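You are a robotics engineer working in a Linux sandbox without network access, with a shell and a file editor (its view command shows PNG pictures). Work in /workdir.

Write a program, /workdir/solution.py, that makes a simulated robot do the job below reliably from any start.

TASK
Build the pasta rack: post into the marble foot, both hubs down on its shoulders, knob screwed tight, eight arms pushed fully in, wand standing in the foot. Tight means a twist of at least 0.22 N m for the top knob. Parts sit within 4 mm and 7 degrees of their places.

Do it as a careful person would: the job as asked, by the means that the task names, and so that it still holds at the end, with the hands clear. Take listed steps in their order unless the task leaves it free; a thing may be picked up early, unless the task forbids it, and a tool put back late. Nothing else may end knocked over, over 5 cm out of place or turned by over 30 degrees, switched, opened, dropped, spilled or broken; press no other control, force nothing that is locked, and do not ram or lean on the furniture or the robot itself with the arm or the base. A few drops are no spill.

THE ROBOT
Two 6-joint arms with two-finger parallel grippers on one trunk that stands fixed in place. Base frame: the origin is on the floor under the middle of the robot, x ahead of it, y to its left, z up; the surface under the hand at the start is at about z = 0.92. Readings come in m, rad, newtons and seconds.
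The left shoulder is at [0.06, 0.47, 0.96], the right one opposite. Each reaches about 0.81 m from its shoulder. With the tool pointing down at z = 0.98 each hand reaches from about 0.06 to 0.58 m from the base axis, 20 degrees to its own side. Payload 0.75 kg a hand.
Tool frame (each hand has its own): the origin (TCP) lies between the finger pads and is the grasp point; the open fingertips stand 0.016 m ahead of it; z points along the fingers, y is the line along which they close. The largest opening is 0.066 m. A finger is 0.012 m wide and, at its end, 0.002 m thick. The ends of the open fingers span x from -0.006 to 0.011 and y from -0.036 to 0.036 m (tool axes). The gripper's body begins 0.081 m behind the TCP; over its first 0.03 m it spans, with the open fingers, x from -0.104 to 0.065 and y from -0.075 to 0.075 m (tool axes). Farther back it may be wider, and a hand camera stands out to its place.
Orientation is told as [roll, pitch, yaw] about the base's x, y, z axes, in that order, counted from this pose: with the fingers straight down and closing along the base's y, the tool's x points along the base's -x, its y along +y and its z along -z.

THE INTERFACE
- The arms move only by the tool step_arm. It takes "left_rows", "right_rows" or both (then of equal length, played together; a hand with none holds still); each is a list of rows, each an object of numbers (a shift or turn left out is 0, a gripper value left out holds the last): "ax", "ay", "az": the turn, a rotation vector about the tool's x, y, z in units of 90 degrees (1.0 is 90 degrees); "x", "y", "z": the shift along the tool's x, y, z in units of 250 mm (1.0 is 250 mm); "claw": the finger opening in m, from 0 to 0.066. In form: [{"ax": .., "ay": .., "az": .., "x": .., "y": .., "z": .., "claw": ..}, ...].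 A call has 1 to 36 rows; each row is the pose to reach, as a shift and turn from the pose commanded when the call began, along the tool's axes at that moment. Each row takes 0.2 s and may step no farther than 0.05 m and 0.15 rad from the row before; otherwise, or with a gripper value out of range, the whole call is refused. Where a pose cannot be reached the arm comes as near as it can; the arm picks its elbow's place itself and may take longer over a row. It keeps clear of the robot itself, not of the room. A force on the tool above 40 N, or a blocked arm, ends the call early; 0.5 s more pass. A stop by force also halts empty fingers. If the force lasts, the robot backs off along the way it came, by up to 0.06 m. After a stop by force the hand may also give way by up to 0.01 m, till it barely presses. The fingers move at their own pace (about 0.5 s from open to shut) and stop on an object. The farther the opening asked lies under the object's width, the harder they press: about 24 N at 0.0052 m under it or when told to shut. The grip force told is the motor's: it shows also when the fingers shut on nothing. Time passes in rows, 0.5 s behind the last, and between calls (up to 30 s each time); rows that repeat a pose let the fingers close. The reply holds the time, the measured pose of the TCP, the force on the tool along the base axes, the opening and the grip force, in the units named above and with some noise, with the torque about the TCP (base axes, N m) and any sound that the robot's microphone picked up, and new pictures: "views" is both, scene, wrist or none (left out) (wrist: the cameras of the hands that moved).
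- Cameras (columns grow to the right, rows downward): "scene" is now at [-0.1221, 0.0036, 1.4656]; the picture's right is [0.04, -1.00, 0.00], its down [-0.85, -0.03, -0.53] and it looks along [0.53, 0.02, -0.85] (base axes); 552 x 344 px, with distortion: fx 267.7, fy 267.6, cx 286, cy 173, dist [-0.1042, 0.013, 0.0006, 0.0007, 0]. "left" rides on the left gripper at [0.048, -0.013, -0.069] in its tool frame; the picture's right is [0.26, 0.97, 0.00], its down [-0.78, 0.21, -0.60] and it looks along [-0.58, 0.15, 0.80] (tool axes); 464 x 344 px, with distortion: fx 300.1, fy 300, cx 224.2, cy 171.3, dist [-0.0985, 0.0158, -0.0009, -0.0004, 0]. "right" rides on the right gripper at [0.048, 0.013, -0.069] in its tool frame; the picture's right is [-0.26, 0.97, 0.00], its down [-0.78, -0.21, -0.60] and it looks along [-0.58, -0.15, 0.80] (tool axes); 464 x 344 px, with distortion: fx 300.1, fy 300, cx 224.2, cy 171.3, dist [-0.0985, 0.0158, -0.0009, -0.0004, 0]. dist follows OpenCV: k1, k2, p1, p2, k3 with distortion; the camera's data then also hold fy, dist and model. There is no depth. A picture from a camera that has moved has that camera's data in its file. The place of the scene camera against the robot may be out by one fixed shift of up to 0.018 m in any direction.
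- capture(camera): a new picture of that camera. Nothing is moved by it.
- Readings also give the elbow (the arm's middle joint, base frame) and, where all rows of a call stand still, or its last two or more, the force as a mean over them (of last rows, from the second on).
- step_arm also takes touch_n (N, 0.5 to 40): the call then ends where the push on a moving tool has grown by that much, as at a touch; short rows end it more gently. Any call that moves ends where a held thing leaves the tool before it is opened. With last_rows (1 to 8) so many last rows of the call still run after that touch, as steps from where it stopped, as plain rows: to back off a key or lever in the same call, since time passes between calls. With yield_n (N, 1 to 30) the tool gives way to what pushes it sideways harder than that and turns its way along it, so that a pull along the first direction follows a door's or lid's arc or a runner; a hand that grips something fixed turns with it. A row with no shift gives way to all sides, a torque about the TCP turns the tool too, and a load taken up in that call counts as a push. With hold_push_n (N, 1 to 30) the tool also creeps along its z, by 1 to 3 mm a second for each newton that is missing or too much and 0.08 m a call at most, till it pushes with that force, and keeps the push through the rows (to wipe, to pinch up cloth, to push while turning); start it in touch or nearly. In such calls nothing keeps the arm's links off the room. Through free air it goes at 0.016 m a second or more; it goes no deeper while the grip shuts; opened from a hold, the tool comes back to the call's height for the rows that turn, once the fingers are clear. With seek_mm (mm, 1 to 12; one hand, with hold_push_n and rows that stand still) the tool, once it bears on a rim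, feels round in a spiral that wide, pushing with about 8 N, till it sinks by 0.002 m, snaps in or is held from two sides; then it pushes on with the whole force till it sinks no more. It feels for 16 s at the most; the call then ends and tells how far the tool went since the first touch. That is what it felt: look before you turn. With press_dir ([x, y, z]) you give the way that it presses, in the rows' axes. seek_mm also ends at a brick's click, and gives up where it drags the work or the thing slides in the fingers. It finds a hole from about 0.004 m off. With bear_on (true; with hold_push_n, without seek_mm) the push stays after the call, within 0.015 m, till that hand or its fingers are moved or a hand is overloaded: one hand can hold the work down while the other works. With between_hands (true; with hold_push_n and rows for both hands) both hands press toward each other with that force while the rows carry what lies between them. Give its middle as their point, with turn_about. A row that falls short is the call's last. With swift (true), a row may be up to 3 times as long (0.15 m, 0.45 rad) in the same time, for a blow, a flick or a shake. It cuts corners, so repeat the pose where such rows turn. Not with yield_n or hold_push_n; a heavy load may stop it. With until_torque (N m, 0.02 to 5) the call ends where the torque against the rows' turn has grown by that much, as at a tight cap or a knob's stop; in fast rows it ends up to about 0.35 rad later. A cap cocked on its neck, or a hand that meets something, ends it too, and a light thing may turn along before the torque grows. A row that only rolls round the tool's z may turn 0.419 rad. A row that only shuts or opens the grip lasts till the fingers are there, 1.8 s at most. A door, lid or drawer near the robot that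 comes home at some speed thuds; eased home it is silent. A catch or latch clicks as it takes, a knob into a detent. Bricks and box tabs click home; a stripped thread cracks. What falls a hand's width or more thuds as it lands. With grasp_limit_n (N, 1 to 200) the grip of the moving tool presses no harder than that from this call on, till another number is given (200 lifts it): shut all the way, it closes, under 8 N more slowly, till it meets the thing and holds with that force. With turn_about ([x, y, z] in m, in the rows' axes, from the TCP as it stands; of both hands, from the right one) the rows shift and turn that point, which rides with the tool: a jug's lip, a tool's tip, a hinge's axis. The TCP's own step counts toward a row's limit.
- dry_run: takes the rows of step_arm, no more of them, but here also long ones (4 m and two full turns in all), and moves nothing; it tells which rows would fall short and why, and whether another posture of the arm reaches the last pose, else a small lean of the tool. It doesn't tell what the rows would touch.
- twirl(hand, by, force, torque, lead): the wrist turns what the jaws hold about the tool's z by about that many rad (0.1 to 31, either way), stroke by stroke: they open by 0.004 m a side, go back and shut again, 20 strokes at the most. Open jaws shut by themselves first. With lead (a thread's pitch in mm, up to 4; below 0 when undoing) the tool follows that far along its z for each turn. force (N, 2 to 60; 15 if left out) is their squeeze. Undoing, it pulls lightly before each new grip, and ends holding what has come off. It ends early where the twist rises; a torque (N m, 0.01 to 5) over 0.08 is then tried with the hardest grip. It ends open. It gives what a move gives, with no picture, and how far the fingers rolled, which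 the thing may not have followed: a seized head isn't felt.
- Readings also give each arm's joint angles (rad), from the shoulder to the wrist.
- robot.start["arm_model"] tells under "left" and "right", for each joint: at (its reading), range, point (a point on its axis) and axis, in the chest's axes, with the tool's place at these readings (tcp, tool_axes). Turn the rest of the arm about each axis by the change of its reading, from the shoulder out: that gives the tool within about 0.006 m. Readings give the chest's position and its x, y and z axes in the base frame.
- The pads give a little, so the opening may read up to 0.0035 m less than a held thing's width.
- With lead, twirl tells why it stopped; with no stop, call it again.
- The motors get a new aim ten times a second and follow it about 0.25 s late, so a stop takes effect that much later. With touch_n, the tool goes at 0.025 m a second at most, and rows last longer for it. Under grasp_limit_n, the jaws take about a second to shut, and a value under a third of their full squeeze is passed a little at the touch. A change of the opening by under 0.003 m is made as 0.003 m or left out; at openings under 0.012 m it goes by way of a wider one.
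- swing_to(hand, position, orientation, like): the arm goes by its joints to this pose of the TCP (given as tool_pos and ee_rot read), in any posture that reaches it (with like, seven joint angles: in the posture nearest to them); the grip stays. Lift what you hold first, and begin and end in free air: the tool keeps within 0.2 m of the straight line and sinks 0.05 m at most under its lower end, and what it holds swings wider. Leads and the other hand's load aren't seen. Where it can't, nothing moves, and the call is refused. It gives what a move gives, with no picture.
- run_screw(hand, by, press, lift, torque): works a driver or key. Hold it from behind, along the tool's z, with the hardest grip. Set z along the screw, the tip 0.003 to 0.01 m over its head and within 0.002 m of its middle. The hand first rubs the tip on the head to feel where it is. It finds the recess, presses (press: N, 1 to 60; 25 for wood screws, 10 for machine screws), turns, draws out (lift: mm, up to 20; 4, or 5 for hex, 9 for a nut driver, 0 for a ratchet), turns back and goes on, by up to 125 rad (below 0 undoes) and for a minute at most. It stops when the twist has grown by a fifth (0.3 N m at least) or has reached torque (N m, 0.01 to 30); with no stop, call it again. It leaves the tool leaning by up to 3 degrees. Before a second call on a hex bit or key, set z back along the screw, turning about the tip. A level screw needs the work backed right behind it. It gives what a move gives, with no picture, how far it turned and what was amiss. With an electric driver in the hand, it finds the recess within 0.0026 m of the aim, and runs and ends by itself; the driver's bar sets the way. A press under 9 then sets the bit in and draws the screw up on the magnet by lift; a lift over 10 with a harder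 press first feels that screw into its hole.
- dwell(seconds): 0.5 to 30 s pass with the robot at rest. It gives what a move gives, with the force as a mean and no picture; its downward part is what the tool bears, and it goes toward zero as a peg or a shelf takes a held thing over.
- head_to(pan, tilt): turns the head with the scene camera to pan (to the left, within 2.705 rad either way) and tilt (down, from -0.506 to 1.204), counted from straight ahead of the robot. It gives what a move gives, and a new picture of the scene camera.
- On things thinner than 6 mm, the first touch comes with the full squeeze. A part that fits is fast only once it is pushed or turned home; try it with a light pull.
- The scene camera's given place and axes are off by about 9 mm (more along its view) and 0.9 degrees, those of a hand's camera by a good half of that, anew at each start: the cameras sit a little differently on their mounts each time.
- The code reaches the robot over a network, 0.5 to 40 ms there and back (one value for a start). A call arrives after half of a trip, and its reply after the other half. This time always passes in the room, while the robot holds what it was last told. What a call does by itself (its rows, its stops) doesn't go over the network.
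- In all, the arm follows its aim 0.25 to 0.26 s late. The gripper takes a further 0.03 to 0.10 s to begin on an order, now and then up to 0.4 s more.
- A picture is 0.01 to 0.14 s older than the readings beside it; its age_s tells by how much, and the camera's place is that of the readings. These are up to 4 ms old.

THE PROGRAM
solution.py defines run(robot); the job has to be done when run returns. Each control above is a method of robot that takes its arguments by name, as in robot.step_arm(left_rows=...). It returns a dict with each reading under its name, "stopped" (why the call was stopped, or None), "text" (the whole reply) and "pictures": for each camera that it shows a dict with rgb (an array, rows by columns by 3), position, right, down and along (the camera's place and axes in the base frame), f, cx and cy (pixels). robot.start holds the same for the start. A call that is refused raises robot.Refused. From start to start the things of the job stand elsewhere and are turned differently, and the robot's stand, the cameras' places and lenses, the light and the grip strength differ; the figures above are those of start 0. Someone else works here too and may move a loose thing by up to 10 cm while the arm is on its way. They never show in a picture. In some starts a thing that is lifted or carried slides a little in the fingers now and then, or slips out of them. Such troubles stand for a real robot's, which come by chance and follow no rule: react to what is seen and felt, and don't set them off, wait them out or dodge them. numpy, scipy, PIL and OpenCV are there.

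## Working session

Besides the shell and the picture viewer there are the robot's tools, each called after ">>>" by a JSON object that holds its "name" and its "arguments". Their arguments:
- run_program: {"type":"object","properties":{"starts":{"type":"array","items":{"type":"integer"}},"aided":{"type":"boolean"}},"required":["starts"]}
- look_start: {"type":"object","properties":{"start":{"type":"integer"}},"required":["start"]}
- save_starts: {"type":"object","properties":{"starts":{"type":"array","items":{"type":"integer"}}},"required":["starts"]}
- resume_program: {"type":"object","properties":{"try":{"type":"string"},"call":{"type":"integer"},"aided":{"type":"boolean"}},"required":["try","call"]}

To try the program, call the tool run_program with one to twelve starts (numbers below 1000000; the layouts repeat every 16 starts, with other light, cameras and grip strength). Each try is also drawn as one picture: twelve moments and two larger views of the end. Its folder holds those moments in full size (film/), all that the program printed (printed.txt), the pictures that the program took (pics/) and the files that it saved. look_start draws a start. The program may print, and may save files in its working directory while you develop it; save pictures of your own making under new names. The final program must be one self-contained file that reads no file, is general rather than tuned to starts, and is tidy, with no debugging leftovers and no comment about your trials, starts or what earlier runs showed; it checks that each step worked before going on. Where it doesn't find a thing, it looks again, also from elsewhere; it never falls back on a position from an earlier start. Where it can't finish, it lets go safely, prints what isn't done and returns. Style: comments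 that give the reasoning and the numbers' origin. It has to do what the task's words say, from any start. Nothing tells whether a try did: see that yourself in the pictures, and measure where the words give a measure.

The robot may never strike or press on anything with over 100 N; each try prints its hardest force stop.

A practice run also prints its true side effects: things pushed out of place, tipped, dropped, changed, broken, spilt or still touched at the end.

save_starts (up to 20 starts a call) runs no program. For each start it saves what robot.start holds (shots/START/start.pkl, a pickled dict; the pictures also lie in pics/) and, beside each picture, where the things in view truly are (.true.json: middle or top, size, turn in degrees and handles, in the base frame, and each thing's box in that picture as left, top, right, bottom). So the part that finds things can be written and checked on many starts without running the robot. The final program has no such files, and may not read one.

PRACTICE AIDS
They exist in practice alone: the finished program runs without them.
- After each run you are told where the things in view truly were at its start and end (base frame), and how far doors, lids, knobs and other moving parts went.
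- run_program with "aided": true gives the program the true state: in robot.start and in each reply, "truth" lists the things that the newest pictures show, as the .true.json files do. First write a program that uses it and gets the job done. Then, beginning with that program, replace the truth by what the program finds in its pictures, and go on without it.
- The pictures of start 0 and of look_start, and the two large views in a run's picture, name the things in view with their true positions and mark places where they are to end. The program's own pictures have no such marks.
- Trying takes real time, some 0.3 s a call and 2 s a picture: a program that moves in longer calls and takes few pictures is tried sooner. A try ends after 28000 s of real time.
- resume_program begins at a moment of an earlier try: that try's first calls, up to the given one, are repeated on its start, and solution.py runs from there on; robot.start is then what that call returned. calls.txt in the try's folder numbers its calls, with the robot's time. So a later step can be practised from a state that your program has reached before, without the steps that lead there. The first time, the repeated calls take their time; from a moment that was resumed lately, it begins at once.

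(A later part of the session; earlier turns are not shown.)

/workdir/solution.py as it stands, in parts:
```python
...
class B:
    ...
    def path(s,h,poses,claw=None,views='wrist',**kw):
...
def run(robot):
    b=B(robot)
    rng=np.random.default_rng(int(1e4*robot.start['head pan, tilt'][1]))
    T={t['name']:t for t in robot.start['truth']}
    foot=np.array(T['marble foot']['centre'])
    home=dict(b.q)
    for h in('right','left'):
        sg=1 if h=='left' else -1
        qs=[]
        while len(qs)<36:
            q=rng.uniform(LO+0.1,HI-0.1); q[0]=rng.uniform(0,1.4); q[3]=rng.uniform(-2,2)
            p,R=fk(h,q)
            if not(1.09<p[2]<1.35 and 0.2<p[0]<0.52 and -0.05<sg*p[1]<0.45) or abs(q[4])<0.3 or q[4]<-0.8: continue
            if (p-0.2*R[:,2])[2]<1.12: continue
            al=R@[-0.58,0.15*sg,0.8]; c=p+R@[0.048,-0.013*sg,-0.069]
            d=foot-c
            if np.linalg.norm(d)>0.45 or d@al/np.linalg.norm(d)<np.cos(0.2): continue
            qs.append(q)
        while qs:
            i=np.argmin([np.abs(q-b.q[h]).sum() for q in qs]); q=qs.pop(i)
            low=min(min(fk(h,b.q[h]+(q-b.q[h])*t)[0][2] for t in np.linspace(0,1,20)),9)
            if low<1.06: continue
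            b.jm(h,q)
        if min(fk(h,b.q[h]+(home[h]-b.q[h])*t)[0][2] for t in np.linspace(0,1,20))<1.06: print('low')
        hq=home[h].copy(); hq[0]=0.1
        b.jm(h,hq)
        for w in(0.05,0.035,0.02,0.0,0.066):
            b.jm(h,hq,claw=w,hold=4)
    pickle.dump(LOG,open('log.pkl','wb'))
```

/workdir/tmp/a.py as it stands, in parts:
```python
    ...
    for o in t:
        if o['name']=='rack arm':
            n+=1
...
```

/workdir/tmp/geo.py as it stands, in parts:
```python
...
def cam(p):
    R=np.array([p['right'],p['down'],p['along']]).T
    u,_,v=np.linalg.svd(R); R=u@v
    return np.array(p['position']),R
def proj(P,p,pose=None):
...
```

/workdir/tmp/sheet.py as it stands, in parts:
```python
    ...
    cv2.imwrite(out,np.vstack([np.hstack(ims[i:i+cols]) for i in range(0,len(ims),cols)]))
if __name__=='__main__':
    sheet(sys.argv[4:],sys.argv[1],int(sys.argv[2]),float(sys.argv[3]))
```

View /workdir/tmp/s1.png

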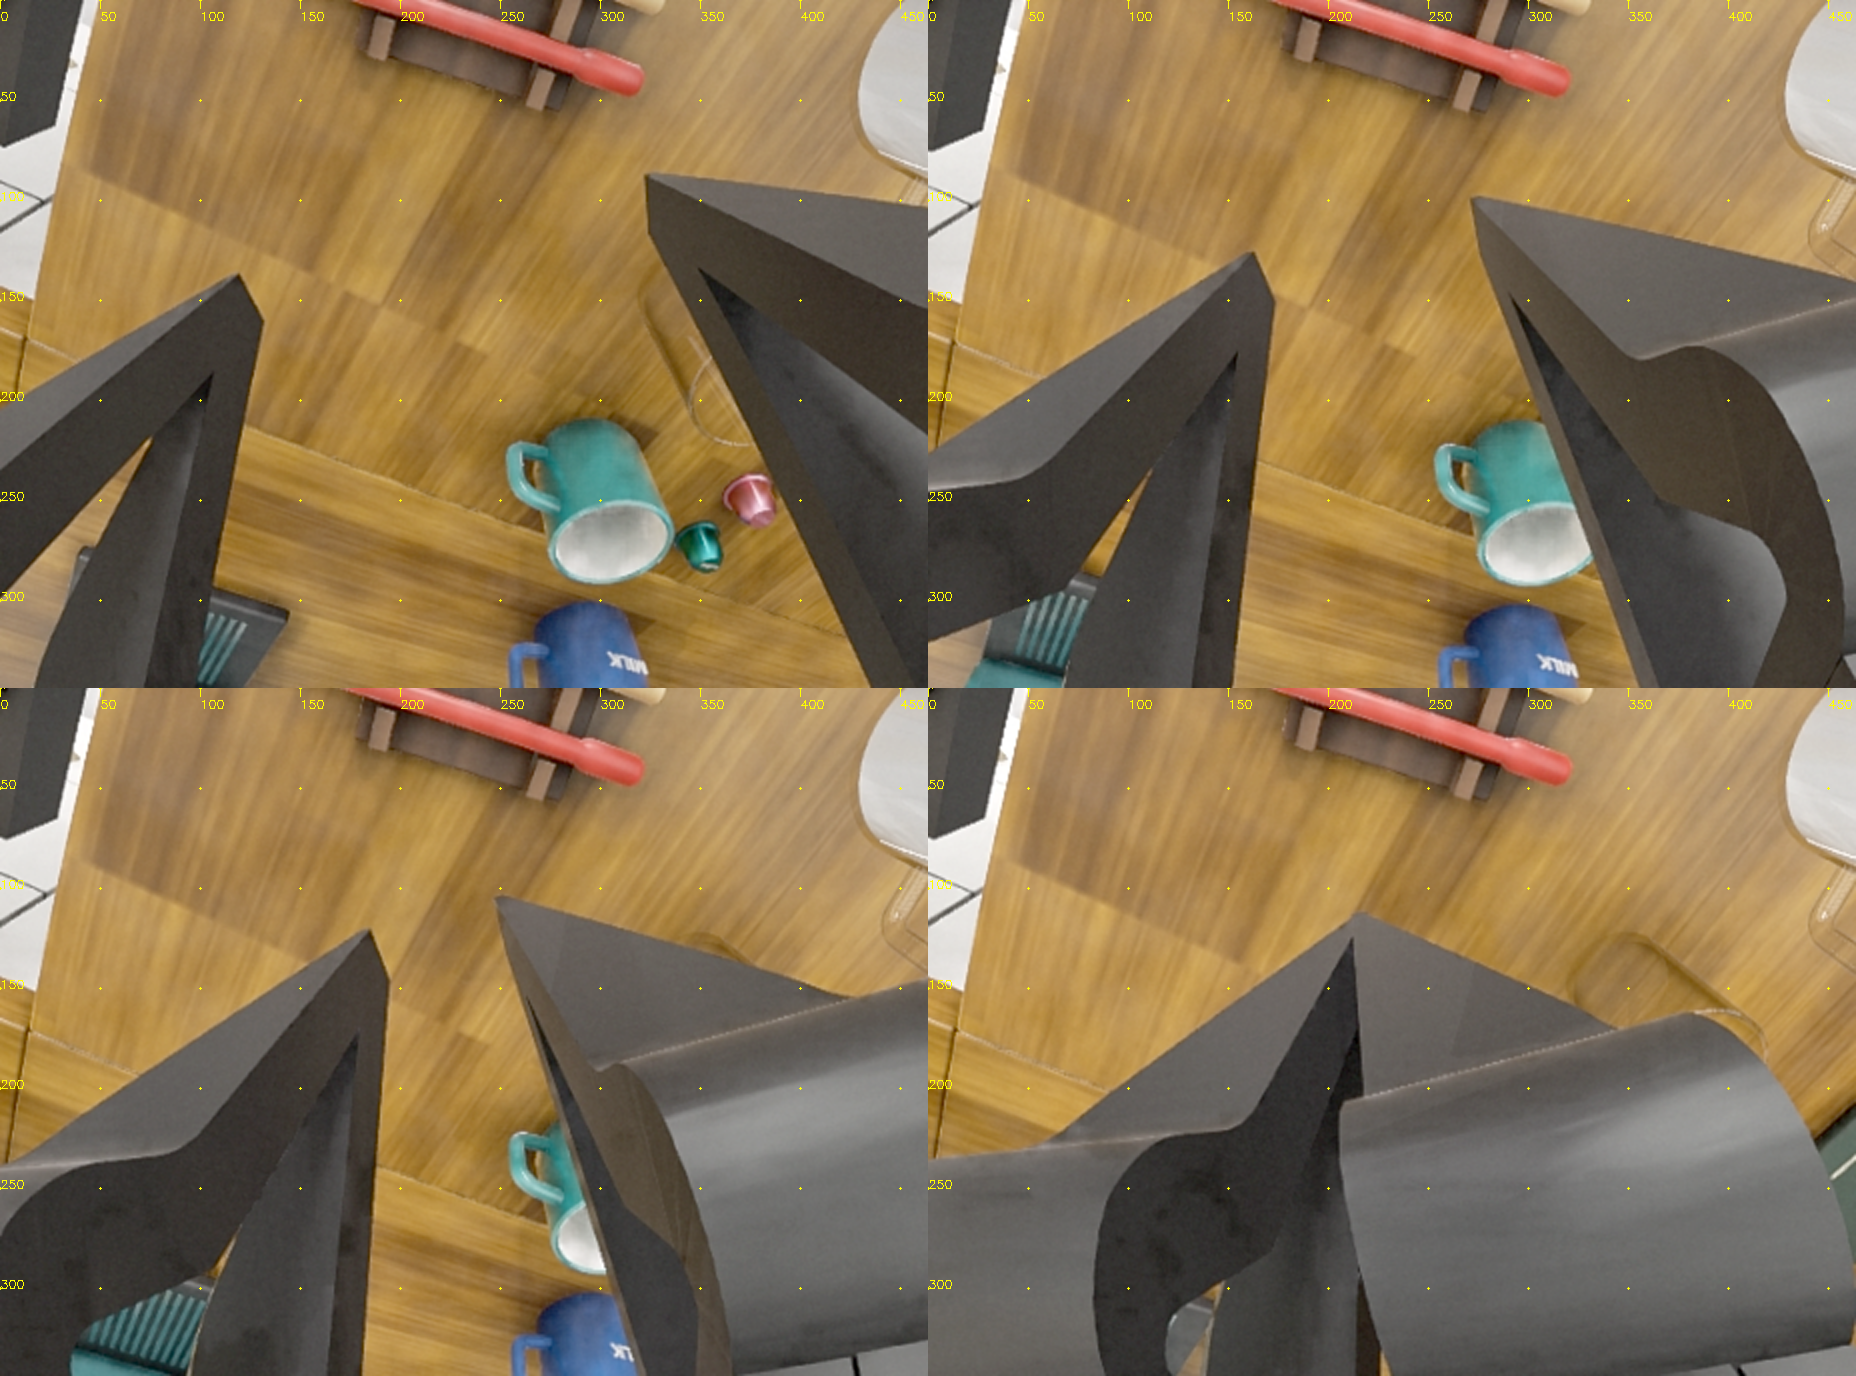

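```bash
mkdir -p /workdir/src; cd /workdir; cat > src/a_math.py <<'E'
import cv2
import numpy as np
from scipy.spatial.transform import Rotation

MM = 0.001
DEG = np.pi / 180
UP = np.array([0.0, 0.0, 1.0])


# ---------------------------------------------------------------------------------------------
# Poses: 4 x 4 matrices. A "twist" is [shift, rotation vector] in the pose's own axes.
# ---------------------------------------------------------------------------------------------

def rot_x(a):
    c, s = np.cos(a), np.sin(a)
    return np.array([[1, 0, 0], [0, c, -s], [0, s, c]])


def rot_y(a):
    c, s = np.cos(a), np.sin(a)
    return np.array([[c, 0, s], [0, 1, 0], [-s, 0, c]])


def rot_z(a):
    c, s = np.cos(a), np.sin(a)
    return np.array([[c, -s, 0], [s, c, 0], [0, 0, 1]])


def rot_exp(vector):
    return cv2.Rodrigues(np.array(vector, float))[0]


def rot_log(matrix):
    return Rotation.from_matrix(matrix).as_rotvec()


def pose(position=(0, 0, 0), rotation=None):
    T = np.eye(4)
    T[:3, 3] = position
    if rotation is not None:
        T[:3, :3] = rotation
    return T


def inverse(T):
    return pose(-T[:3, :3].T @ T[:3, 3], T[:3, :3].T)


def carry(T, points):
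    return np.asarray(points, float) @ T[:3, :3].T + T[:3, 3]


def shifted(T, shift):
    """T moved by a shift that is given in the outer frame."""
    return pose(T[:3, 3] + shift, T[:3, :3])


def twisted(T, twist):
    return T @ pose(twist[:3], rot_exp(twist[3:]))


def twist_between(A, B):
    D = inverse(A) @ B
    return np.r_[D[:3, 3], rot_log(D[:3, :3])]


def norm(v):
    return float(np.linalg.norm(v))


def unit(v):
    v = np.asarray(v, float)
    return v / np.maximum(np.linalg.norm(v, axis=-1, keepdims=True), 1e-12)


def wrap(angle, period=2 * np.pi):
    return (angle + period / 2) % period - period / 2


def heading(v):
    return float(np.arctan2(v[1], v[0]))
E
cat > tmp/vis0.py <<'E'
import sys; sys.path.insert(0,'/workdir/src')
from a_math import *
class View:
    def __init__(s,pic):
        s.pic=pic; s.raw=pic['rgb']
        s.rgb=cv2.GaussianBlur(pic['rgb'].astype(np.float32),(0,0),0.6)
        s.h,s.w=s.rgb.shape[:2]
        s.f=np.array([pic['f'],pic['fy']]); s.c=np.array([pic['cx'],pic['cy']]); s.dist=np.array(pic['dist'],float)
        u,_,v=np.linalg.svd(np.array([pic['right'],pic['down'],pic['along']]).T)
        s.told=pose(pic['position'],u@v)
        s.free=np.ones((s.h,s.w),np.uint8)
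    def project(s,X):
        x=X[...,:2]/np.maximum(X[...,2:],1e-3); k1,k2,p1,p2=s.dist[:4]
        a,b=x[...,0],x[...,1]; r2=a*a+b*b; g=1+k1*r2+k2*r2*r2
        return np.stack([a*g+2*p1*a*b+p2*(r2+2*a*a),b*g+p1*(r2+2*b*b)+2*p2*a*b],-1)*s.f+s.c
    def rays(s,uv):
        K=np.array([[s.f[0],0,s.c[0]],[0,s.f[1],s.c[1]],[0,0,1]])
        x=cv2.undistortPointsIter(np.array(uv,float).reshape(-1,1,2),K,s.dist,None,None,(3,20,1e-8))[:,0]
        return np.c_[x,np.ones(len(x))]
    def sample(s,uv,img=None):
        uv=uv.astype(np.float32)
        return cv2.remap(s.rgb if img is None else img,uv[...,0],uv[...,1],cv2.INTER_CUBIC,borderMode=cv2.BORDER_REPLICATE)
    def usable(s,uv):
        i=np.round(uv).astype(int); ok=(i[:,0]>2)&(i[:,0]<s.w-3)&(i[:,1]>2)&(i[:,1]<s.h-3)
        ok[ok]=s.free[i[ok,1],i[ok,0]]>0
        return ok
    def edges(s,uv,n,W,gam=1.0):
        t=np.c_[-n[:,1],n[:,0]]; d=np.arange(-W-1,W+1.01,0.5)
        G=uv[:,None]+d[None,:,None]*n[:,None]
        I=sum(s.sample(G+k*t[:,None]) for k in(-1,0,1))/3
        g=np.linalg.norm(I[:,2:]-I[:,:-2],axis=2); d=d[1:-1]
        pk=(g[:,1:-1]>=g[:,:-2])&(g[:,1:-1]>g[:,2:])
        sc=pk*np.sqrt(g[:,1:-1])*np.exp(-0.5*(d[1:-1]/(0.8*W))**2)
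        i=sc.argmax(1)+1; r=np.arange(len(i))
        if gam!=1.0:
            I=(np.maximum(I,0)/128)**gam; g2=np.linalg.norm(I[:,2:]-I[:,:-2],axis=2)
            i2=np.clip(i[:,None]+[-1,0,1],1,g.shape[1]-2); i=i2[r,g2[r[:,None],i2].argmax(1)]
        else: g2=g
        a,b,c=g2[r,i-1],g2[r,i],g2[r,i+1]
        off=d[i]+0.5*np.clip(0.5*(a-c)/np.minimum(a-2*b+c,-1e-9),-1,1)
        return off,g[r,i]*(sc.max(1)>0)
class Shape:
    def __init__(s): s.P=[];s.T=[];s.boxes=[];s.rods=[];s.lathes=[]
    def line(s,a,b,n):
        a,b=np.array(a,float),np.array(b,float)
        t=(np.arange(n)+0.5)/n*0.9+0.05
        s.P.append(a+t[:,None]*(b-a)); s.T.append(np.tile(unit(b-a),(n,1)))
    def square(s,T,w,n):
        c=carry(T,np.array([[1,1,0],[-1,1,0],[-1,-1,0],[1,-1,0]])*w/2)
        for i in range(4): s.line(c[i-1],c[i],n)
    def ring(s,T,r,n=16):
        a=np.arange(n)*2*np.pi/n
        s.P.append(carry(T,np.c_[r*np.cos(a),r*np.sin(a),0*a])); s.T.append(np.c_[-np.sin(a),np.cos(a),0*a]@T[:3,:3].T)
    def block(s,w,z0,z1,nw,nz,yaw=0,ends=(0,1)):
        R=rot_z(yaw)
        for e in ends: s.square(pose((0,0,(z0,z1)[e]),R),w,nw)
        for x,y in((1,1),(1,-1),(-1,1),(-1,-1)): s.line(R@[x*w/2,y*w/2,z0],R@[x*w/2,y*w/2,z1],nz)
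        s.boxes.append((pose((0,0,(z0+z1)/2),R),np.array([w,w,z1-z0])/2))
    def lathe(s,prof,ns):
        for (r0,z0),(r1,z1),n in zip(prof,prof[1:],ns):
            for t in (np.arange(n)+0.5)/n: s.lathes.append((r0+t*(r1-r0),z0+t*(z1-z0),(r1-r0)/(z1-z0)))
    def outline(s,eye):
        P,T=list(s.P),list(s.T)
        if s.lathes:
            r,z,k=np.array(s.lathes).T; rho=np.hypot(*eye[:2]); a0=heading(eye)
            c=(r+k*(eye[2]-z))/rho
            for sg in(1,-1):
                a=a0+sg*np.arccos(np.clip(c,-1,1)); p=np.c_[r*np.cos(a),r*np.sin(a),z]
                p[np.abs(c)>=0.98]=np.nan
                P.append(p); T.append(unit(np.c_[k*np.cos(a),k*np.sin(a),1+0*k]))
        return np.vstack(P),np.vstack(T)
def hidden(X,solids):
    out=np.zeros(len(X),bool)
    for T,sh in solids:
        for B,half in sh.boxes:
            M=inverse(T@B); o=M[:3,3]; d=X@M[:3,:3].T; d=np.where(np.abs(d)<1e-9,1e-9,d); h=half-0.3*MM
            t0,t1=(-h-o)/d,(h-o)/d
            a,b=np.minimum(t0,t1).max(1),np.maximum(t0,t1).min(1)
            out|=(a<b)&(a<1)&(b>0)
        for r,z0,z1 in sh.rods:
            M=inverse(T); o=M[:3,3]; d=X@M[:3,:3].T; d=np.where(np.abs(d)<1e-9,1e-9,d)
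            A=(d[:,:2]**2).sum(1); Bq=d[:,:2]@o[:2]; D=Bq**2-A*(o[:2]@o[:2]-(r-0.3*MM)**2); q=np.sqrt(np.maximum(D,0))
            t0,t1=(z0+0.3*MM-o[2])/d[:,2],(z1-0.3*MM-o[2])/d[:,2]
            a,b=np.maximum((-Bq-q)/A,np.minimum(t0,t1)),np.minimum((-Bq+q)/A,np.maximum(t0,t1))
            out|=(D>0)&(a<b)&(a<1)&(b>0)
    return out
def visible(view,T,sh,solids):
    """T: shape in camera frame -> index, uv, normals"""
    P,Tn=sh.outline(inverse(T)[:3,3]); X=carry(T,P)
    ok=np.isfinite(X).all(1); X[~ok]=[0,0,-1]
    ok&=(X[:,2]>0.02)&(np.abs(X[:,:2]).max(1)<1.2*X[:,2])
    uv=view.project(X); ok&=view.usable(np.where(ok[:,None],uv,0)); ok[ok]=~hidden(X[ok],solids)
    idx=np.flatnonzero(ok); X=X[idx]; uv=uv[idx]
    t=view.project(X+1e-4*Tn[idx]@T[:3,:3].T)-uv; t=unit(t)
    return idx,X,uv,np.c_[t[:,1],-t[:,0]]
def uncrowded(uv,n,gap=3.0):
    d=uv[None]-uv[:,None]; dn=np.abs((d*n[:,None]).sum(2)); dt=np.abs(d[...,0]*n[:,None,1]-d[...,1]*n[:,None,0])
    return ~((dn>0.35+0.15*dt)&(dn<gap)&(dt<6)&(np.abs(n@n.T)>0.95)).any(1)
def pixjac(view,X,n):
    uv=view.project(X)
    return np.stack([((view.project(X+1e-5*e)-uv)*n).sum(1)/1e-5 for e in np.eye(3)],1)
E
python3 - <<'E'
import sys; sys.path.insert(0,'/workdir/tmp')
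from vis0 import *
from kin import pose as tpose
import pickle
L=pickle.load(open('/workdir/runs/004_start0/log.pkl','rb'))
for h in('right','left'):
    Ms=[]
    for l in L:
        if l['h']!=h: continue
        v=View(l['r']['pictures'][h]); p,R=tpose(l['r'],h); Ms.append(inverse(pose(p,R))@v.told)
    M=pose(np.mean([m[:3,3] for m in Ms],0),Rotation.from_matrix([m[:3,:3] for m in Ms]).mean().as_matrix())
    print(h,np.round(M[:3,3],5),np.round(rot_log(M[:3,:3]),5))
    if h=='right':
        def tri(obs,s):
            A=[];b=[]
            for w,uv in obs:
                d=unit(M[:3,:3]@v.rays([uv])[0]); o=M[:3,3]-[0,s*w/2,0]; Q=np.eye(3)-np.outer(d,d); A.append(Q); b.append(Q@o)
            return np.round(np.linalg.lstsq(np.vstack(A),np.hstack(b),rcond=None)[0]*1000,1)
        print(tri([(.0659,(323.5,87)),(.0351,(272.5,99)),(.0199,(248,104.5)),(0,(216,112))],1))
        print(tri([(.0659,(324.5,116.5)),(.0351,(276,126))],1))
        print(tri([(.0659,(119,137)),(.0351,(163,126)),(.0199,(185,121))],-1))
        print(tri([(.0659,(131.5,160)),(.0351,(173,149.5)),(.0199,(194.5,145))],-1))
        print('knee',tri([(.0351,(354,180)),(.0199,(297,191)),(0,(206,207))],1))
        print('kneeL',tri([(.0351,(54,237)),(.0199,(96,226)),(0,(164,218))],-1))
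ims=[]
for s in range(8):
    d=pickle.load(open(f'/workdir/shots/{s}/start.pkl','rb'))
    ims.append(d['pictures']['left']['rgb'][...,::-1])
    p,R=tpose(d,'left'); M=inverse(pose(p,R))@View(d['pictures']['left']).told; print(np.round(M[:3,3],4),np.round(rot_log(M[:3,:3]),3))
cv2.imwrite('/workdir/tmp/s1.png',cv2.resize(np.vstack([np.hstack(ims[:4]),np.hstack(ims[4:])]),None,fx=.7,fy=.7,interpolation=cv2.INTER_AREA))
E
```

```text
right [ 0.04801  0.01254 -0.06979] [-0.44817 -0.58284  1.75862]
[ 9.6 -0.2 15. ]
[-0.1 -0.7 15. ]
[ 9.4 -0.4 14.9]
[ 0.  -0.4 15. ]
knee [ 24.4   4.3 -43.6]
kneeL [ 22.6  -2.6 -41.6]
left [ 0.04813 -0.01279 -0.06997] [-0.54348 -0.41855  1.26322]
[ 0.0477 -0.0121 -0.0697] [-0.541 -0.419  1.264]
[ 0.0474 -0.0118 -0.0698] [-0.544 -0.419  1.265]
[ 0.0487 -0.0126 -0.0701] [-0.544 -0.419  1.265]
[ 0.0475 -0.0119 -0.0696] [-0.543 -0.418  1.266]
[ 0.0473 -0.0127 -0.0701] [-0.545 -0.418  1.263]
[ 0.0472 -0.0123 -0.0697] [-0.543 -0.42   1.266]
[ 0.0484 -0.0132 -0.0698] [-0.544 -0.419  1.263]
[ 0.0488 -0.0123 -0.07  ] [-0.544 -0.418  1.265]
```

View /workdir/tmp/s1.png

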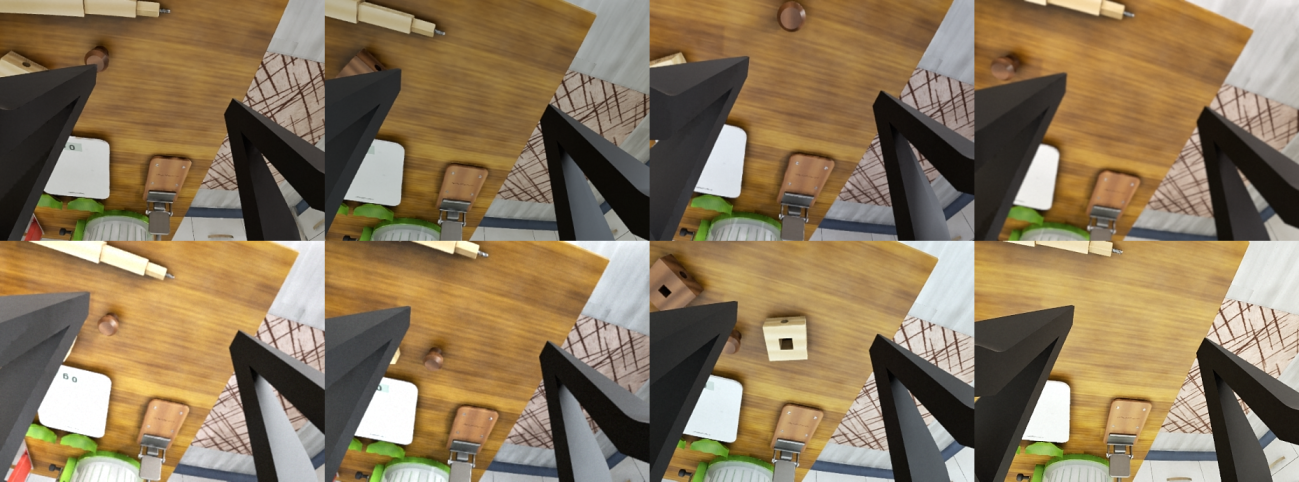

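```bash
cd /workdir; cat > tmp/bundle.py <<'E'
import sys; sys.path.insert(0,'/workdir/tmp')
from vis0 import *
from kin import pose as tpose, J as JI
import pickle, json
DIM=dict(sock=19.,wx=58.,wy=-58.,wr=5.,ph=21.,dh=14.,hr=6.,hz=15.,ten=18.,tl=28.,ml=218.,mid=20.,sl=288.,top=13.,topl=316.,stud=3.,ar=5.5,al=140.,foot=150.,footh=35.,hub=64.,hubh=30.,main=26.,L=328.)
def shapes(D):
    d={k:v*MM for k,v in D.items()}; S={}
    s=S['marble foot']=Shape(); s.block(d['foot'],0,d['footh'],14,3); s.square(pose((0,0,d['footh'])),d['sock'],4); s.ring(pose((d['wx'],d['wy'],d['footh'])),d['wr'],10)
    for n,k in(('pale hub','ph'),('dark hub','dh')):
        s=S[n]=Shape(); s.block(d['hub'],0,d['hubh'],8,4); s.square(pose((0,0,d['hubh'])),d[k],4)
        for i in range(4): s.ring(pose()@pose(rotation=rot_z(i*np.pi/2))@pose((d['hub']/2,0,d['hz']),rot_y(np.pi/2)),d['hr'],10)
    s=S['rack post']=Shape(); s.block(d['ten'],0,d['tl'],3,4,ends=(0,)); s.block(d['main'],d['tl'],d['ml'],3,16); s.block(d['mid'],d['ml'],d['sl'],3,8,ends=(1,)); s.block(d['top'],d['sl'],d['topl'],2,4,yaw=np.pi/4,ends=(1,))
    s.lathe([(d['stud'],d['topl']),(d['stud'],d['L'])],[3]); s.ring(pose((0,0,d['L'])),d['stud'],8); s.rods.append((d['stud'],d['topl'],d['L']))
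    s=S['rack arm']=Shape(); s.lathe([(d['ar'],-d['al']/2+.004),(d['ar'],d['al']/2-.004)],[8]); s.rods.append((d['ar'],-d['al']/2,d['al']/2))
    for e in(-1,1): s.ring(pose((0,0,e*d['al']/2)),d['ar']-.001,8)
    return S
def place(t):
    c=np.array(t['centre']); y=t['yaw']*DEG
    if t['name']=='rack post': R=rot_z(y)@rot_y(np.pi/2); return pose([c[0],c[1],0.933]-0.164*R[:,2],R)
    if t['name']=='rack arm': return pose([c[0],c[1],0.9412],rot_z(y)@rot_y(np.pi/2))
    return pose([c[0],c[1],0.92],rot_z(y))
def fingermask(v,h):
    pts={'left':[[(0,84),(142,86),(142,122),(28,344),(0,344)],[(330,134),(464,235),(464,344),(345,344),(314,162)]],
         'right':[[(121,130),(138,160),(106,344),(0,344),(0,203)],[(317,80),(464,97),(464,344),(426,344),(317,120)]]}[h]
    for p in pts: cv2.fillPoly(v.free,[np.array(p,np.int32)],0)
    v.free=cv2.erode(v.free,np.ones((5,5),np.uint8))
def gather(v,C,objs,S):
    Ci=inverse(C); sol=[(Ci@T,S[n]) for n,T in objs]; out=[]
    for k,(T,sh) in enumerate(sol):
        idx,X,uv,n=visible(v,T,sh,sol)
        out.append((np.full(len(idx),k),idx,X,uv,n))
    k,idx,X,uv,n=[np.concatenate(a) for a in zip(*out)]
    m=uncrowded(uv,n)
    return k[m],idx[m],X[m],uv[m],n[m]
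def coarse(v,C,objs,S,W=50):
    k,idx,X,uv,n=gather(v,C,objs,S)
    m=np.array([objs[i][0]!='rack arm' or j%3==0 for i,j in zip(k,idx)]); uv,n=uv[m],n[m]
    im=cv2.GaussianBlur(v.rgb,(0,0),1.3); gx,gy=cv2.Sobel(im,-1,1,0)/8,cv2.Sobel(im,-1,0,1)/8
    G=np.zeros((8,v.h+400,v.w+400),np.float32)
    for b in range(8):
        a=b*np.pi/8; g=np.linalg.norm(gx*np.cos(a)+gy*np.sin(a),axis=2); o=np.linalg.norm(-gx*np.sin(a)+gy*np.cos(a),axis=2); g=np.maximum(g-o,0)
        G[b,200:-200,200:-200]=g/(g+6)*v.free
    bi=np.round(np.arctan2(n[:,1],n[:,0])/(np.pi/8)).astype(int)%8; best=(0,)
    c=uv.mean(0)
    for roll in np.arange(-6,6.1,1)*DEG:
      for sc in(0.96,1,1.04):
        u=np.round((uv-c)@rot_z(roll)[:2,:2].T*sc+c).astype(int)+200; A=np.zeros((2*W+1,2*W+1),np.float32)
        for (x,y),b in zip(u,bi): A+=G[b,y-W:y+W+1,x-W:x+W+1]
        if A.max()>best[0]:
            y,x=np.unravel_index(A.argmax(),A.shape); best=(A.max(),u-200+[x-W,y-W])
    X=X[m]; tgt=best[1]; Tc=np.eye(4)
    for it in range(4):
        Y=carry(Tc,X); Js=[];rs=[]
        for e in np.eye(2):
            Jx=pixjac(v,Y,np.tile(e,(len(Y),1))); Js.append(np.c_[Jx,np.cross(Y,Jx)]); rs.append((tgt-v.project(Y))@e)
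        Jm=np.vstack(Js); d=np.linalg.solve(Jm.T@Jm+np.diag([1e6]*3+[0]*3),Jm.T@np.hstack(rs)); Tc=pose(d[:3],rot_exp(d[3:]))@Tc
    return C@inverse(Tc)
GAM=1.0
def measure(v,C,objs,S,W):
    k,idx,X,uv,n=gather(v,C,objs,S); off,g=v.edges(uv,n,W,GAM)
    w=np.maximum(1-(off/(0.9*W))**2,0)**2*g/(g+15)/(1+(off/(0.25*W))**2); Jx=pixjac(v,X,n)
    return k,idx,X,uv,n,off,w,Jx
def refine(v,C,objs,S,Ws=(8,8,6,6,4,4,3,3,2,2)):
    for W in Ws:
        k,idx,X,uv,n,off,w,Jx=measure(v,C,objs,S,W); Jm=-np.c_[Jx,np.cross(X,Jx)]
        d=np.linalg.solve(Jm.T@(w[:,None]*Jm)+np.diag([1e4]*3+[100]*3),Jm.T@(w*off)); C=twisted(C,d)
    return C,np.mean((np.abs(off)<0.7)&(w>0.1)),len(off)
def show(v,C,objs,S,sc=2):
    k,idx,X,uv,n,off,w,Jx=measure(v,C,objs,S,2)
    im=cv2.resize(v.raw[...,::-1],None,fx=sc,fy=sc,interpolation=cv2.INTER_CUBIC)
    for p,a,o in zip(uv,n,off):
        t=np.array([-a[1],a[0]]); A,B=[np.round((((p+e*t*1.2)+.5)*sc-.5)*16).astype(int) for e in(-1,1)]
        cv2.line(im,tuple(map(int,A)),tuple(map(int,B)),(0,255,0) if abs(o)<.7 else (255,0,255),1,cv2.LINE_AA,4)
    return im
def load(runs,start):
    T=json.load(open(f'/workdir/shots/{start}/pics/000_scene.true.json'))['things']
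    objs=[(t['name'],place(t)) for t in T if t['name'] in('marble foot','pale hub','dark hub','rack post','rack arm')]
    V=[]
    for run in runs:
        for l in pickle.load(open(f'/workdir/runs/{run}/log.pkl','rb')):
            h=l['h']
            if h not in l['r'].get('pictures',{}) or l['r'][h+'_gripper_width']<0.064: continue
            v=View(l['r']['pictures'][h]); fingermask(v,h); v.hand=h; v.r={k:x for k,x in l['r'].items() if k!='pictures'}; v.qc=l.get('q'); V.append(v)
    return objs,V
def bundle(V,objs,D,free,its=6):
    for it in range(its):
        S=shapes(D); keys=list(free); Sd=[shapes({**D,k:D[k]+0.01}) for k in keys]
        no=len(objs); N=4*no+len(keys); H=np.zeros((N,N)); b=np.zeros(N); back=[]
        for v in V:
            k,idx,X,uv,n,off,w,Jx=measure(v,v.C,objs,S,3 if it<its//2 else 2); Jc=-np.c_[Jx,np.cross(X,Jx)]; Jo=np.zeros((len(k),N)); Jw=Jx@v.C[:3,:3].T; Pw=carry(v.C,X)
            for i,(nm,T) in enumerate(objs):
                m=k==i
                if not m.any(): continue
                Jo[m,4*i:4*i+3]=Jw[m]; Jo[m,4*i+3]=np.cross(Pw[m]-T[:3,3],Jw[m])[:,2]
                eye=carry(inverse(T),v.C[:3,3]); P0=S[nm].outline(eye)[0][idx[m]]
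                for j,sd in enumerate(Sd): Jo[m,4*no+j]=(((sd[nm].outline(eye)[0][idx[m]]-P0)@T[:3,:3].T)*Jw[m]).sum(1)/0.01
            Jo=np.nan_to_num(Jo)
            A=Jc.T@(w[:,None]*Jc)+np.diag([1e3]*3+[10]*3); B=Jc.T@(w[:,None]*Jo); Ai=np.linalg.inv(A); g=Jc.T@(w*off)
            H+=Jo.T@(w[:,None]*Jo)-B.T@Ai@B; b+=Jo.T@(w*off)-B.T@Ai@g; back.append((Ai,B,g)); v.H=A; v.q=np.mean((np.abs(off)<0.7)&(w>0.1))
        for i,(nm,T) in enumerate(objs):
            if it==0 and not hasattr(bundle,'T0'): pass
            T0=V[0].objs0[i][1]; e=np.r_[T0[:3,3]-T[:3,3],rot_log(T0[:3,:3]@T[:3,:3].T)[2]]; W=np.diag([1/1e-3**2]*2+[1/(1e-3 if nm=='rack arm' else 1e-5)**2,1/(0.5*DEG)**2])
            H[4*i:4*i+4,4*i:4*i+4]+=W; b[4*i:4*i+4]+=W@e
        H[4*no:,4*no:]+=np.eye(len(keys))*0.1
        d=np.linalg.solve(H,b)
        for v,(Ai,B,g) in zip(V,back): v.C=twisted(v.C,Ai@(g-B@d))
        objs=[(nm,pose(T[:3,3]+d[4*i:4*i+3],rot_z(d[4*i+3])@T[:3,:3])) for i,(nm,T) in enumerate(objs)]
        for j,k in enumerate(keys): D[k]+=d[4*no+j]
    return objs,D
if __name__=='__main__':
    objs,V=load(['003_start0','004_start0'],0); S=shapes(DIM); keep=[]
    for i,v in enumerate(V):
        if len(gather(v,v.told,objs,S)[0])<40: continue
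        C=coarse(v,v.told,objs,S); v.C,q,n=refine(v,C,objs,S); t=twist_between(v.told,v.C); v.objs0=objs
        print(i,v.hand[0],round(q,2),n,np.round(t[:3]*1000),np.round(t[3:]/DEG,1),end=' | ' if i%2 else '\n')
        v.q=q; keep.append(v)
    pickle.dump((objs,keep),open('/workdir/tmp/b0.pkl','wb'))
E
time python3 tmp/bundle.py
```

```text
0 l 0.78 64 [-7. -6. -5.] [-3.3 -2.1  6.6]
1 l 0.76 66 [ -7.  -3. -10.] [-3.  -3.7  6.3] | 2 l 0.89 91 [-1. -4. -4.] [-3.  -4.6  5.3]
3 l 0.78 85 [-3. -4.  0.] [-2.9 -3.5  4.5] | 4 l 0.85 190 [-2. -0. -3.] [-1.2 -2.5  7.6]
5 l 0.73 216 [-3.  1. -3.] [-1.9 -3.3  6.9] | 6 l 0.66 159 [-6.  0.  1.] [-2.5 -2.5  5.7]
7 l 0.48 123 [-8. -1. -7.] [-1.3 -3.2  4.6] | 8 l 0.73 128 [-9. -8.  1.] [-3.2 -2.8  4.2]
9 l 0.89 53 [ -4. -10.   1.] [-3.7 -3.   4.5] | 10 l 0.8 49 [ 7. -2.  5.] [-1.6 -4.2  4.6]
11 l 0.83 136 [ -4. -12.   1.] [-3.6 -4.2  3.5] | 12 l 0.89 54 [ -2.   0. -15.] [-3.1 -2.   6.4]
13 r 0.83 255 [-1.  2. -3.] [1.9 1.  5.7] | 14 r 0.89 205 [-4.  4. -3.] [1.7 1.6 4.4]
15 r 0.74 131 [ -3. -18. -11.] [2.6 1.1 4.1] | 16 r 0.77 95 [ 0.  9. -4.] [4.7 0.8 5.6]
18 r 0.53 151 [-5. -3. -3.] [-2.9  3.3  3.2]
19 r 0.92 333 [ 2.  3. -9.] [2.4 0.8 3.9] | 20 r 0.82 153 [-3.  9. -5.] [ 4.1 -0.8  2.4]
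21 r 0.92 218 [  9.   9. -16.] [ 3.9 -4.7  2.8] | 22 r 0.84 440 [  1.   7. -23.] [ 5.  -1.9  2.1]
23 r 0.87 353 [  3.   3. -24.] [4.  1.6 3.2] | 24 r 0.81 237 [  2.   6. -14.] [3.  2.1 4. ]
25 r 0.86 336 [ 12.   6. -13.] [2.1 1.7 6. ] | 26 r 0.81 351 [ 8.  7. -7.] [-1.9  2.3  5.6]
27 r 0.81 360 [ 4.  4. -6.] [-1.1  1.6  5.6] | 28 r 0.8 372 [ 5.  3. -5.] [-2.3  1.5  5.1]
29 r 0.81 463 [ 4.  1. -5.] [-0.8  1.8  5.1] | 30 r 0.87 315 [ 2.  0. -4.] [-2.   1.1  4.5]
31 r 0.87 184 [ 9. -8.  7.] [-3.   0.1  5.1] | 32 r 0.91 320 [13. -1.  7.] [-3.1 -4.9  3.9]
33 r 0.92 273 [13.  0.  3.] [-2.2 -5.2  4.5] | 34 r 0.89 386 [11.  4.  6.] [-2.4 -5.   4.7]
35 r 0.84 275 [15.  8.  8.] [-2.2 -5.   6.4] | 36 r 0.89 223 [18. -4. -1.] [-1.5 -1.6  7.7]
37 r 0.81 344 [16. -3. -3.] [-0.8 -2.3  7.6] | 38 r 0.85 304 [17. -3. -6.] [ 0.2 -2.6  7.8]
39 r 0.83 455 [18.  6.  5.] [-2.6 -2.4  7.3] | 40 r 0.89 340 [ 17.   2. -11.] [ 2.8 -3.8  6.9]
41 r 0.9 225 [  4.  -3. -14.] [ 2.1 -6.5  4.8] | 42 r 0.84 321 [20.  4. -7.] [ 2.  -1.6  7.8]
43 r 0.9 279 [ 8. -1. -8.] [-0.5 -6.5  4.5] | 44 r 0.85 352 [ 6. -2. -1.] [-3.8 -3.2  5.1]
45 r 0.86 338 [ 8.  6. -7.] [0.1 0.4 7.2] | 46 r 0.86 311 [12.  8. -6.] [ 2.2 -2.8  7.1]
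47 r 0.86 381 [13.  6. -7.] [ 2.5 -3.1  6.8] | 48 r 0.84 402 [14.  3. -9.] [ 2.4 -2.8  6.9]
49 r 0.82 352 [ 16.   4. -14.] [ 3.9 -3.4  6.2] | 50 r 0.85 311 [ 14.   2. -18.] [ 4.2 -0.1  5.9]
51 r 0.83 417 [ 13.   1. -14.] [ 4.5 -1.3  5.8] | 52 r 0.82 408 [  8.   5. -21.] [ 4.8 -4.   3.5]
53 r 0.89 326 [ 10.   4. -12.] [ 3.  -5.3  4. ] | 54 r 0.85 404 [10. -3. -2.] [-0.7  0.1  6.7]
57 l 0.83 328 [-6.  7. -0.] [-2.3 -3.   5.9] | 58 l 0.85 271 [-6.  3.  3.] [-2.2 -2.5  5.8]
59 l 0.82 236 [-6. -2.  5.] [-2.  -1.8  5.7] | 60 l 0.86 270 [-1. -6.  7.] [-2.  -1.9  5.4]
61 l 0.85 267 [ 1. -9.  9.] [-3.1 -4.4  3.2] | 62 l 0.84 187 [ 9. -4.  8.] [-3.3 -5.2  3.7]
63 l 0.81 232 [ 9. -2.  7.] [-2.7 -6.3  3.6] | 64 l 0.44 183 [-2.  7.  6.] [-0.9 -3.7  2.5]
65 l 0.87 234 [12. -6.  4.] [-3.2 -5.3  5.1] | 66 l 0.78 203 [  5. -10.   0.] [-3.  -4.8  5.4]
67 l 0.79 253 [-2. -7. -4.] [-2.6 -4.8  5.9] | 68 l 0.84 200 [  4. -10.  -5.] [-1.9 -6.5  4.6]
69 l 0.86 237 [-6. -8. -0.] [-3.  -4.6  4.6] | 70 l 0.77 279 [-8. -1.  2.] [-2.4 -2.3  5.3]
71 l 0.91 310 [ 0. 12. -2.] [-0.8 -1.7  6.1] | 72 l 0.65 273 [ -5.   5. -16.] [-0.   0.3  6.5]
73 l 0.56 158 [ 3. 11. -6.] [ 2.9 -1.   6.4] | 74 l 0.53 190 [  3. -22.  -3.] [-2.9 -0.9  4.8]
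75 l 0.77 179 [ 9. 10. -3.] [ 3.4 -4.3  6.6] | 76 l 0.84 250 [ 9.  9. -3.] [ 2.7 -3.6  6.7]
77 l 0.88 224 [16.  7. -6.] [ 3.3 -5.2  6.1] | 78 l 0.68 253 [ 9. 10. -8.] [ 3.  -2.8  7. ]
79 l 0.61 354 [ 16.  11. -18.] [ 4.6 -2.6  7.4] | 80 l 0.64 384 [ 19.   7. -16.] [ 3.3 -2.   7.7]
81 l 0.41 218 [-8.  6. -7.] [-0.6  3.1  5.5] | 82 l 0.41 293 [ 0.  5. -3.] [-1.7  0.2  6.1]
83 l 0.48 198 [12.  2. -6.] [0.5 0.6 5.6] | 84 l 0.86 304 [ 20. -12. -13.] [ 2.5 -2.7  7.5]
85 l 0.67 227 [ 3. 16.  9.] [-1.7 -0.9  5.9] | 86 l 0.9 268 [ 7. 16.  8.] [-3.5 -5.8  5.6]
87 l 0.64 260 [  2.   9. -17.] [ 3.5 -4.9  4.5] | 88 l 0.65 291 [  3.  10. -13.] [ 3.  -5.4  5. ]
89 l 0.92 326 [ 4.  9. -5.] [ 2.6 -6.9  5. ] | 90 l 0.52 207 [-10.   9.  -2.] [ 3.  -4.   3.8]
91 l 0.85 235 [ 9.  6. -1.] [-0.5 -7.8  4.1] | 92 l 0.4 162 [-2. -5. -9.] [ 1.3 -0.6  5.3]
93 l 0.82 91 [-18.  -2. -14.] [-3.2  0.1  7.1] | 94 l 0.86 98 [-21.  -2. -15.] [-3.4  0.7  7.3]
real	0m22.719s
user	0m25.359s
sys	0m0.636s
```

```bash
cd /workdir; cat > tmp/b2.py <<'E'
from bundle import *
import bundle as B
objs,V=pickle.load(open('/workdir/tmp/b0.pkl','rb'))
V=[v for v in V if v.q>0.65]
for gam in(1.0,2.2):
    B.GAM=gam
    D=dict(DIM); free=[k for k in D if k not in('foot',)]
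    objs,D=bundle(V,objs,D,free,8)
    print(gam,{k:round(float(x),2) for k,x in D.items()}, np.mean([v.q for v in V]))
for n,T in objs: print(n,np.round(T[:3,3],4),round(heading(T[:3,2 if n.startswith('rack') else 0])/DEG,2))
pickle.dump((objs,V,D),open('/workdir/tmp/b1.pkl','wb'))
S=shapes(D)
ims=[show(V[i],V[i].C,objs,S,1.7) for i in(0,4,5,9,13,15)]
cv2.imwrite('/workdir/tmp/s1.png',np.vstack([np.hstack(ims[i:i+2]) for i in(0,2,4)]))
E
cd tmp; time python3 b2.py
```

```text
1.0 {'sock': 18.92, 'wx': 59.65, 'wy': -58.73, 'wr': 4.75, 'ph': 20.76, 'dh': 14.22, 'hr': 5.45, 'hz': 14.82, 'ten': 17.37, 'tl': 27.71, 'ml': 220.11, 'mid': 19.59, 'sl': 285.69, 'top': 12.57, 'topl': 315.01, 'stud': 2.0, 'ar': 5.55, 'al': 140.18, 'foot': 150.0, 'footh': 33.76, 'hub': 63.76, 'hubh': 29.24, 'main': 25.95, 'L': 327.89} 0.8927351353598855
2.2 {'sock': 19.85, 'wx': 60.46, 'wy': -58.37, 'wr': 4.4, 'ph': 21.64, 'dh': 15.28, 'hr': 6.02, 'hz': 14.39, 'ten': 17.04, 'tl': 28.05, 'ml': 221.17, 'mid': 19.13, 'sl': 287.97, 'top': 12.23, 'topl': 315.29, 'stud': 3.0, 'ar': 5.23, 'al': 140.15, 'foot': 150.0, 'footh': 33.06, 'hub': 63.8, 'hubh': 28.99, 'main': 25.53, 'L': 328.61} 0.8770675579283369
marble foot [3.813e-01 3.000e-04 9.200e-01] 16.07
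rack post [0.3194 0.1621 0.933 ] 93.15
pale hub [0.4327 0.2746 0.92  ] 65.59
dark hub [0.4149 0.156  0.92  ] -66.68
rack arm [ 0.3536 -0.1429  0.9398] 11.64
rack arm [ 0.3602 -0.1755  0.9397] 11.66
rack arm [ 0.3669 -0.208   0.9396] 11.66
rack arm [ 0.3735 -0.2405  0.9395] 11.69
rack arm [ 0.3801 -0.2728  0.9397] 11.81
rack arm [ 0.3867 -0.3048  0.94  ] 11.95
rack arm [ 0.3933 -0.3367  0.9399] 11.98
rack arm [ 0.4    -0.3686  0.94  ] 12.0
real	0m32.308s
user	1m1.352s
sys	0m1.304s
```

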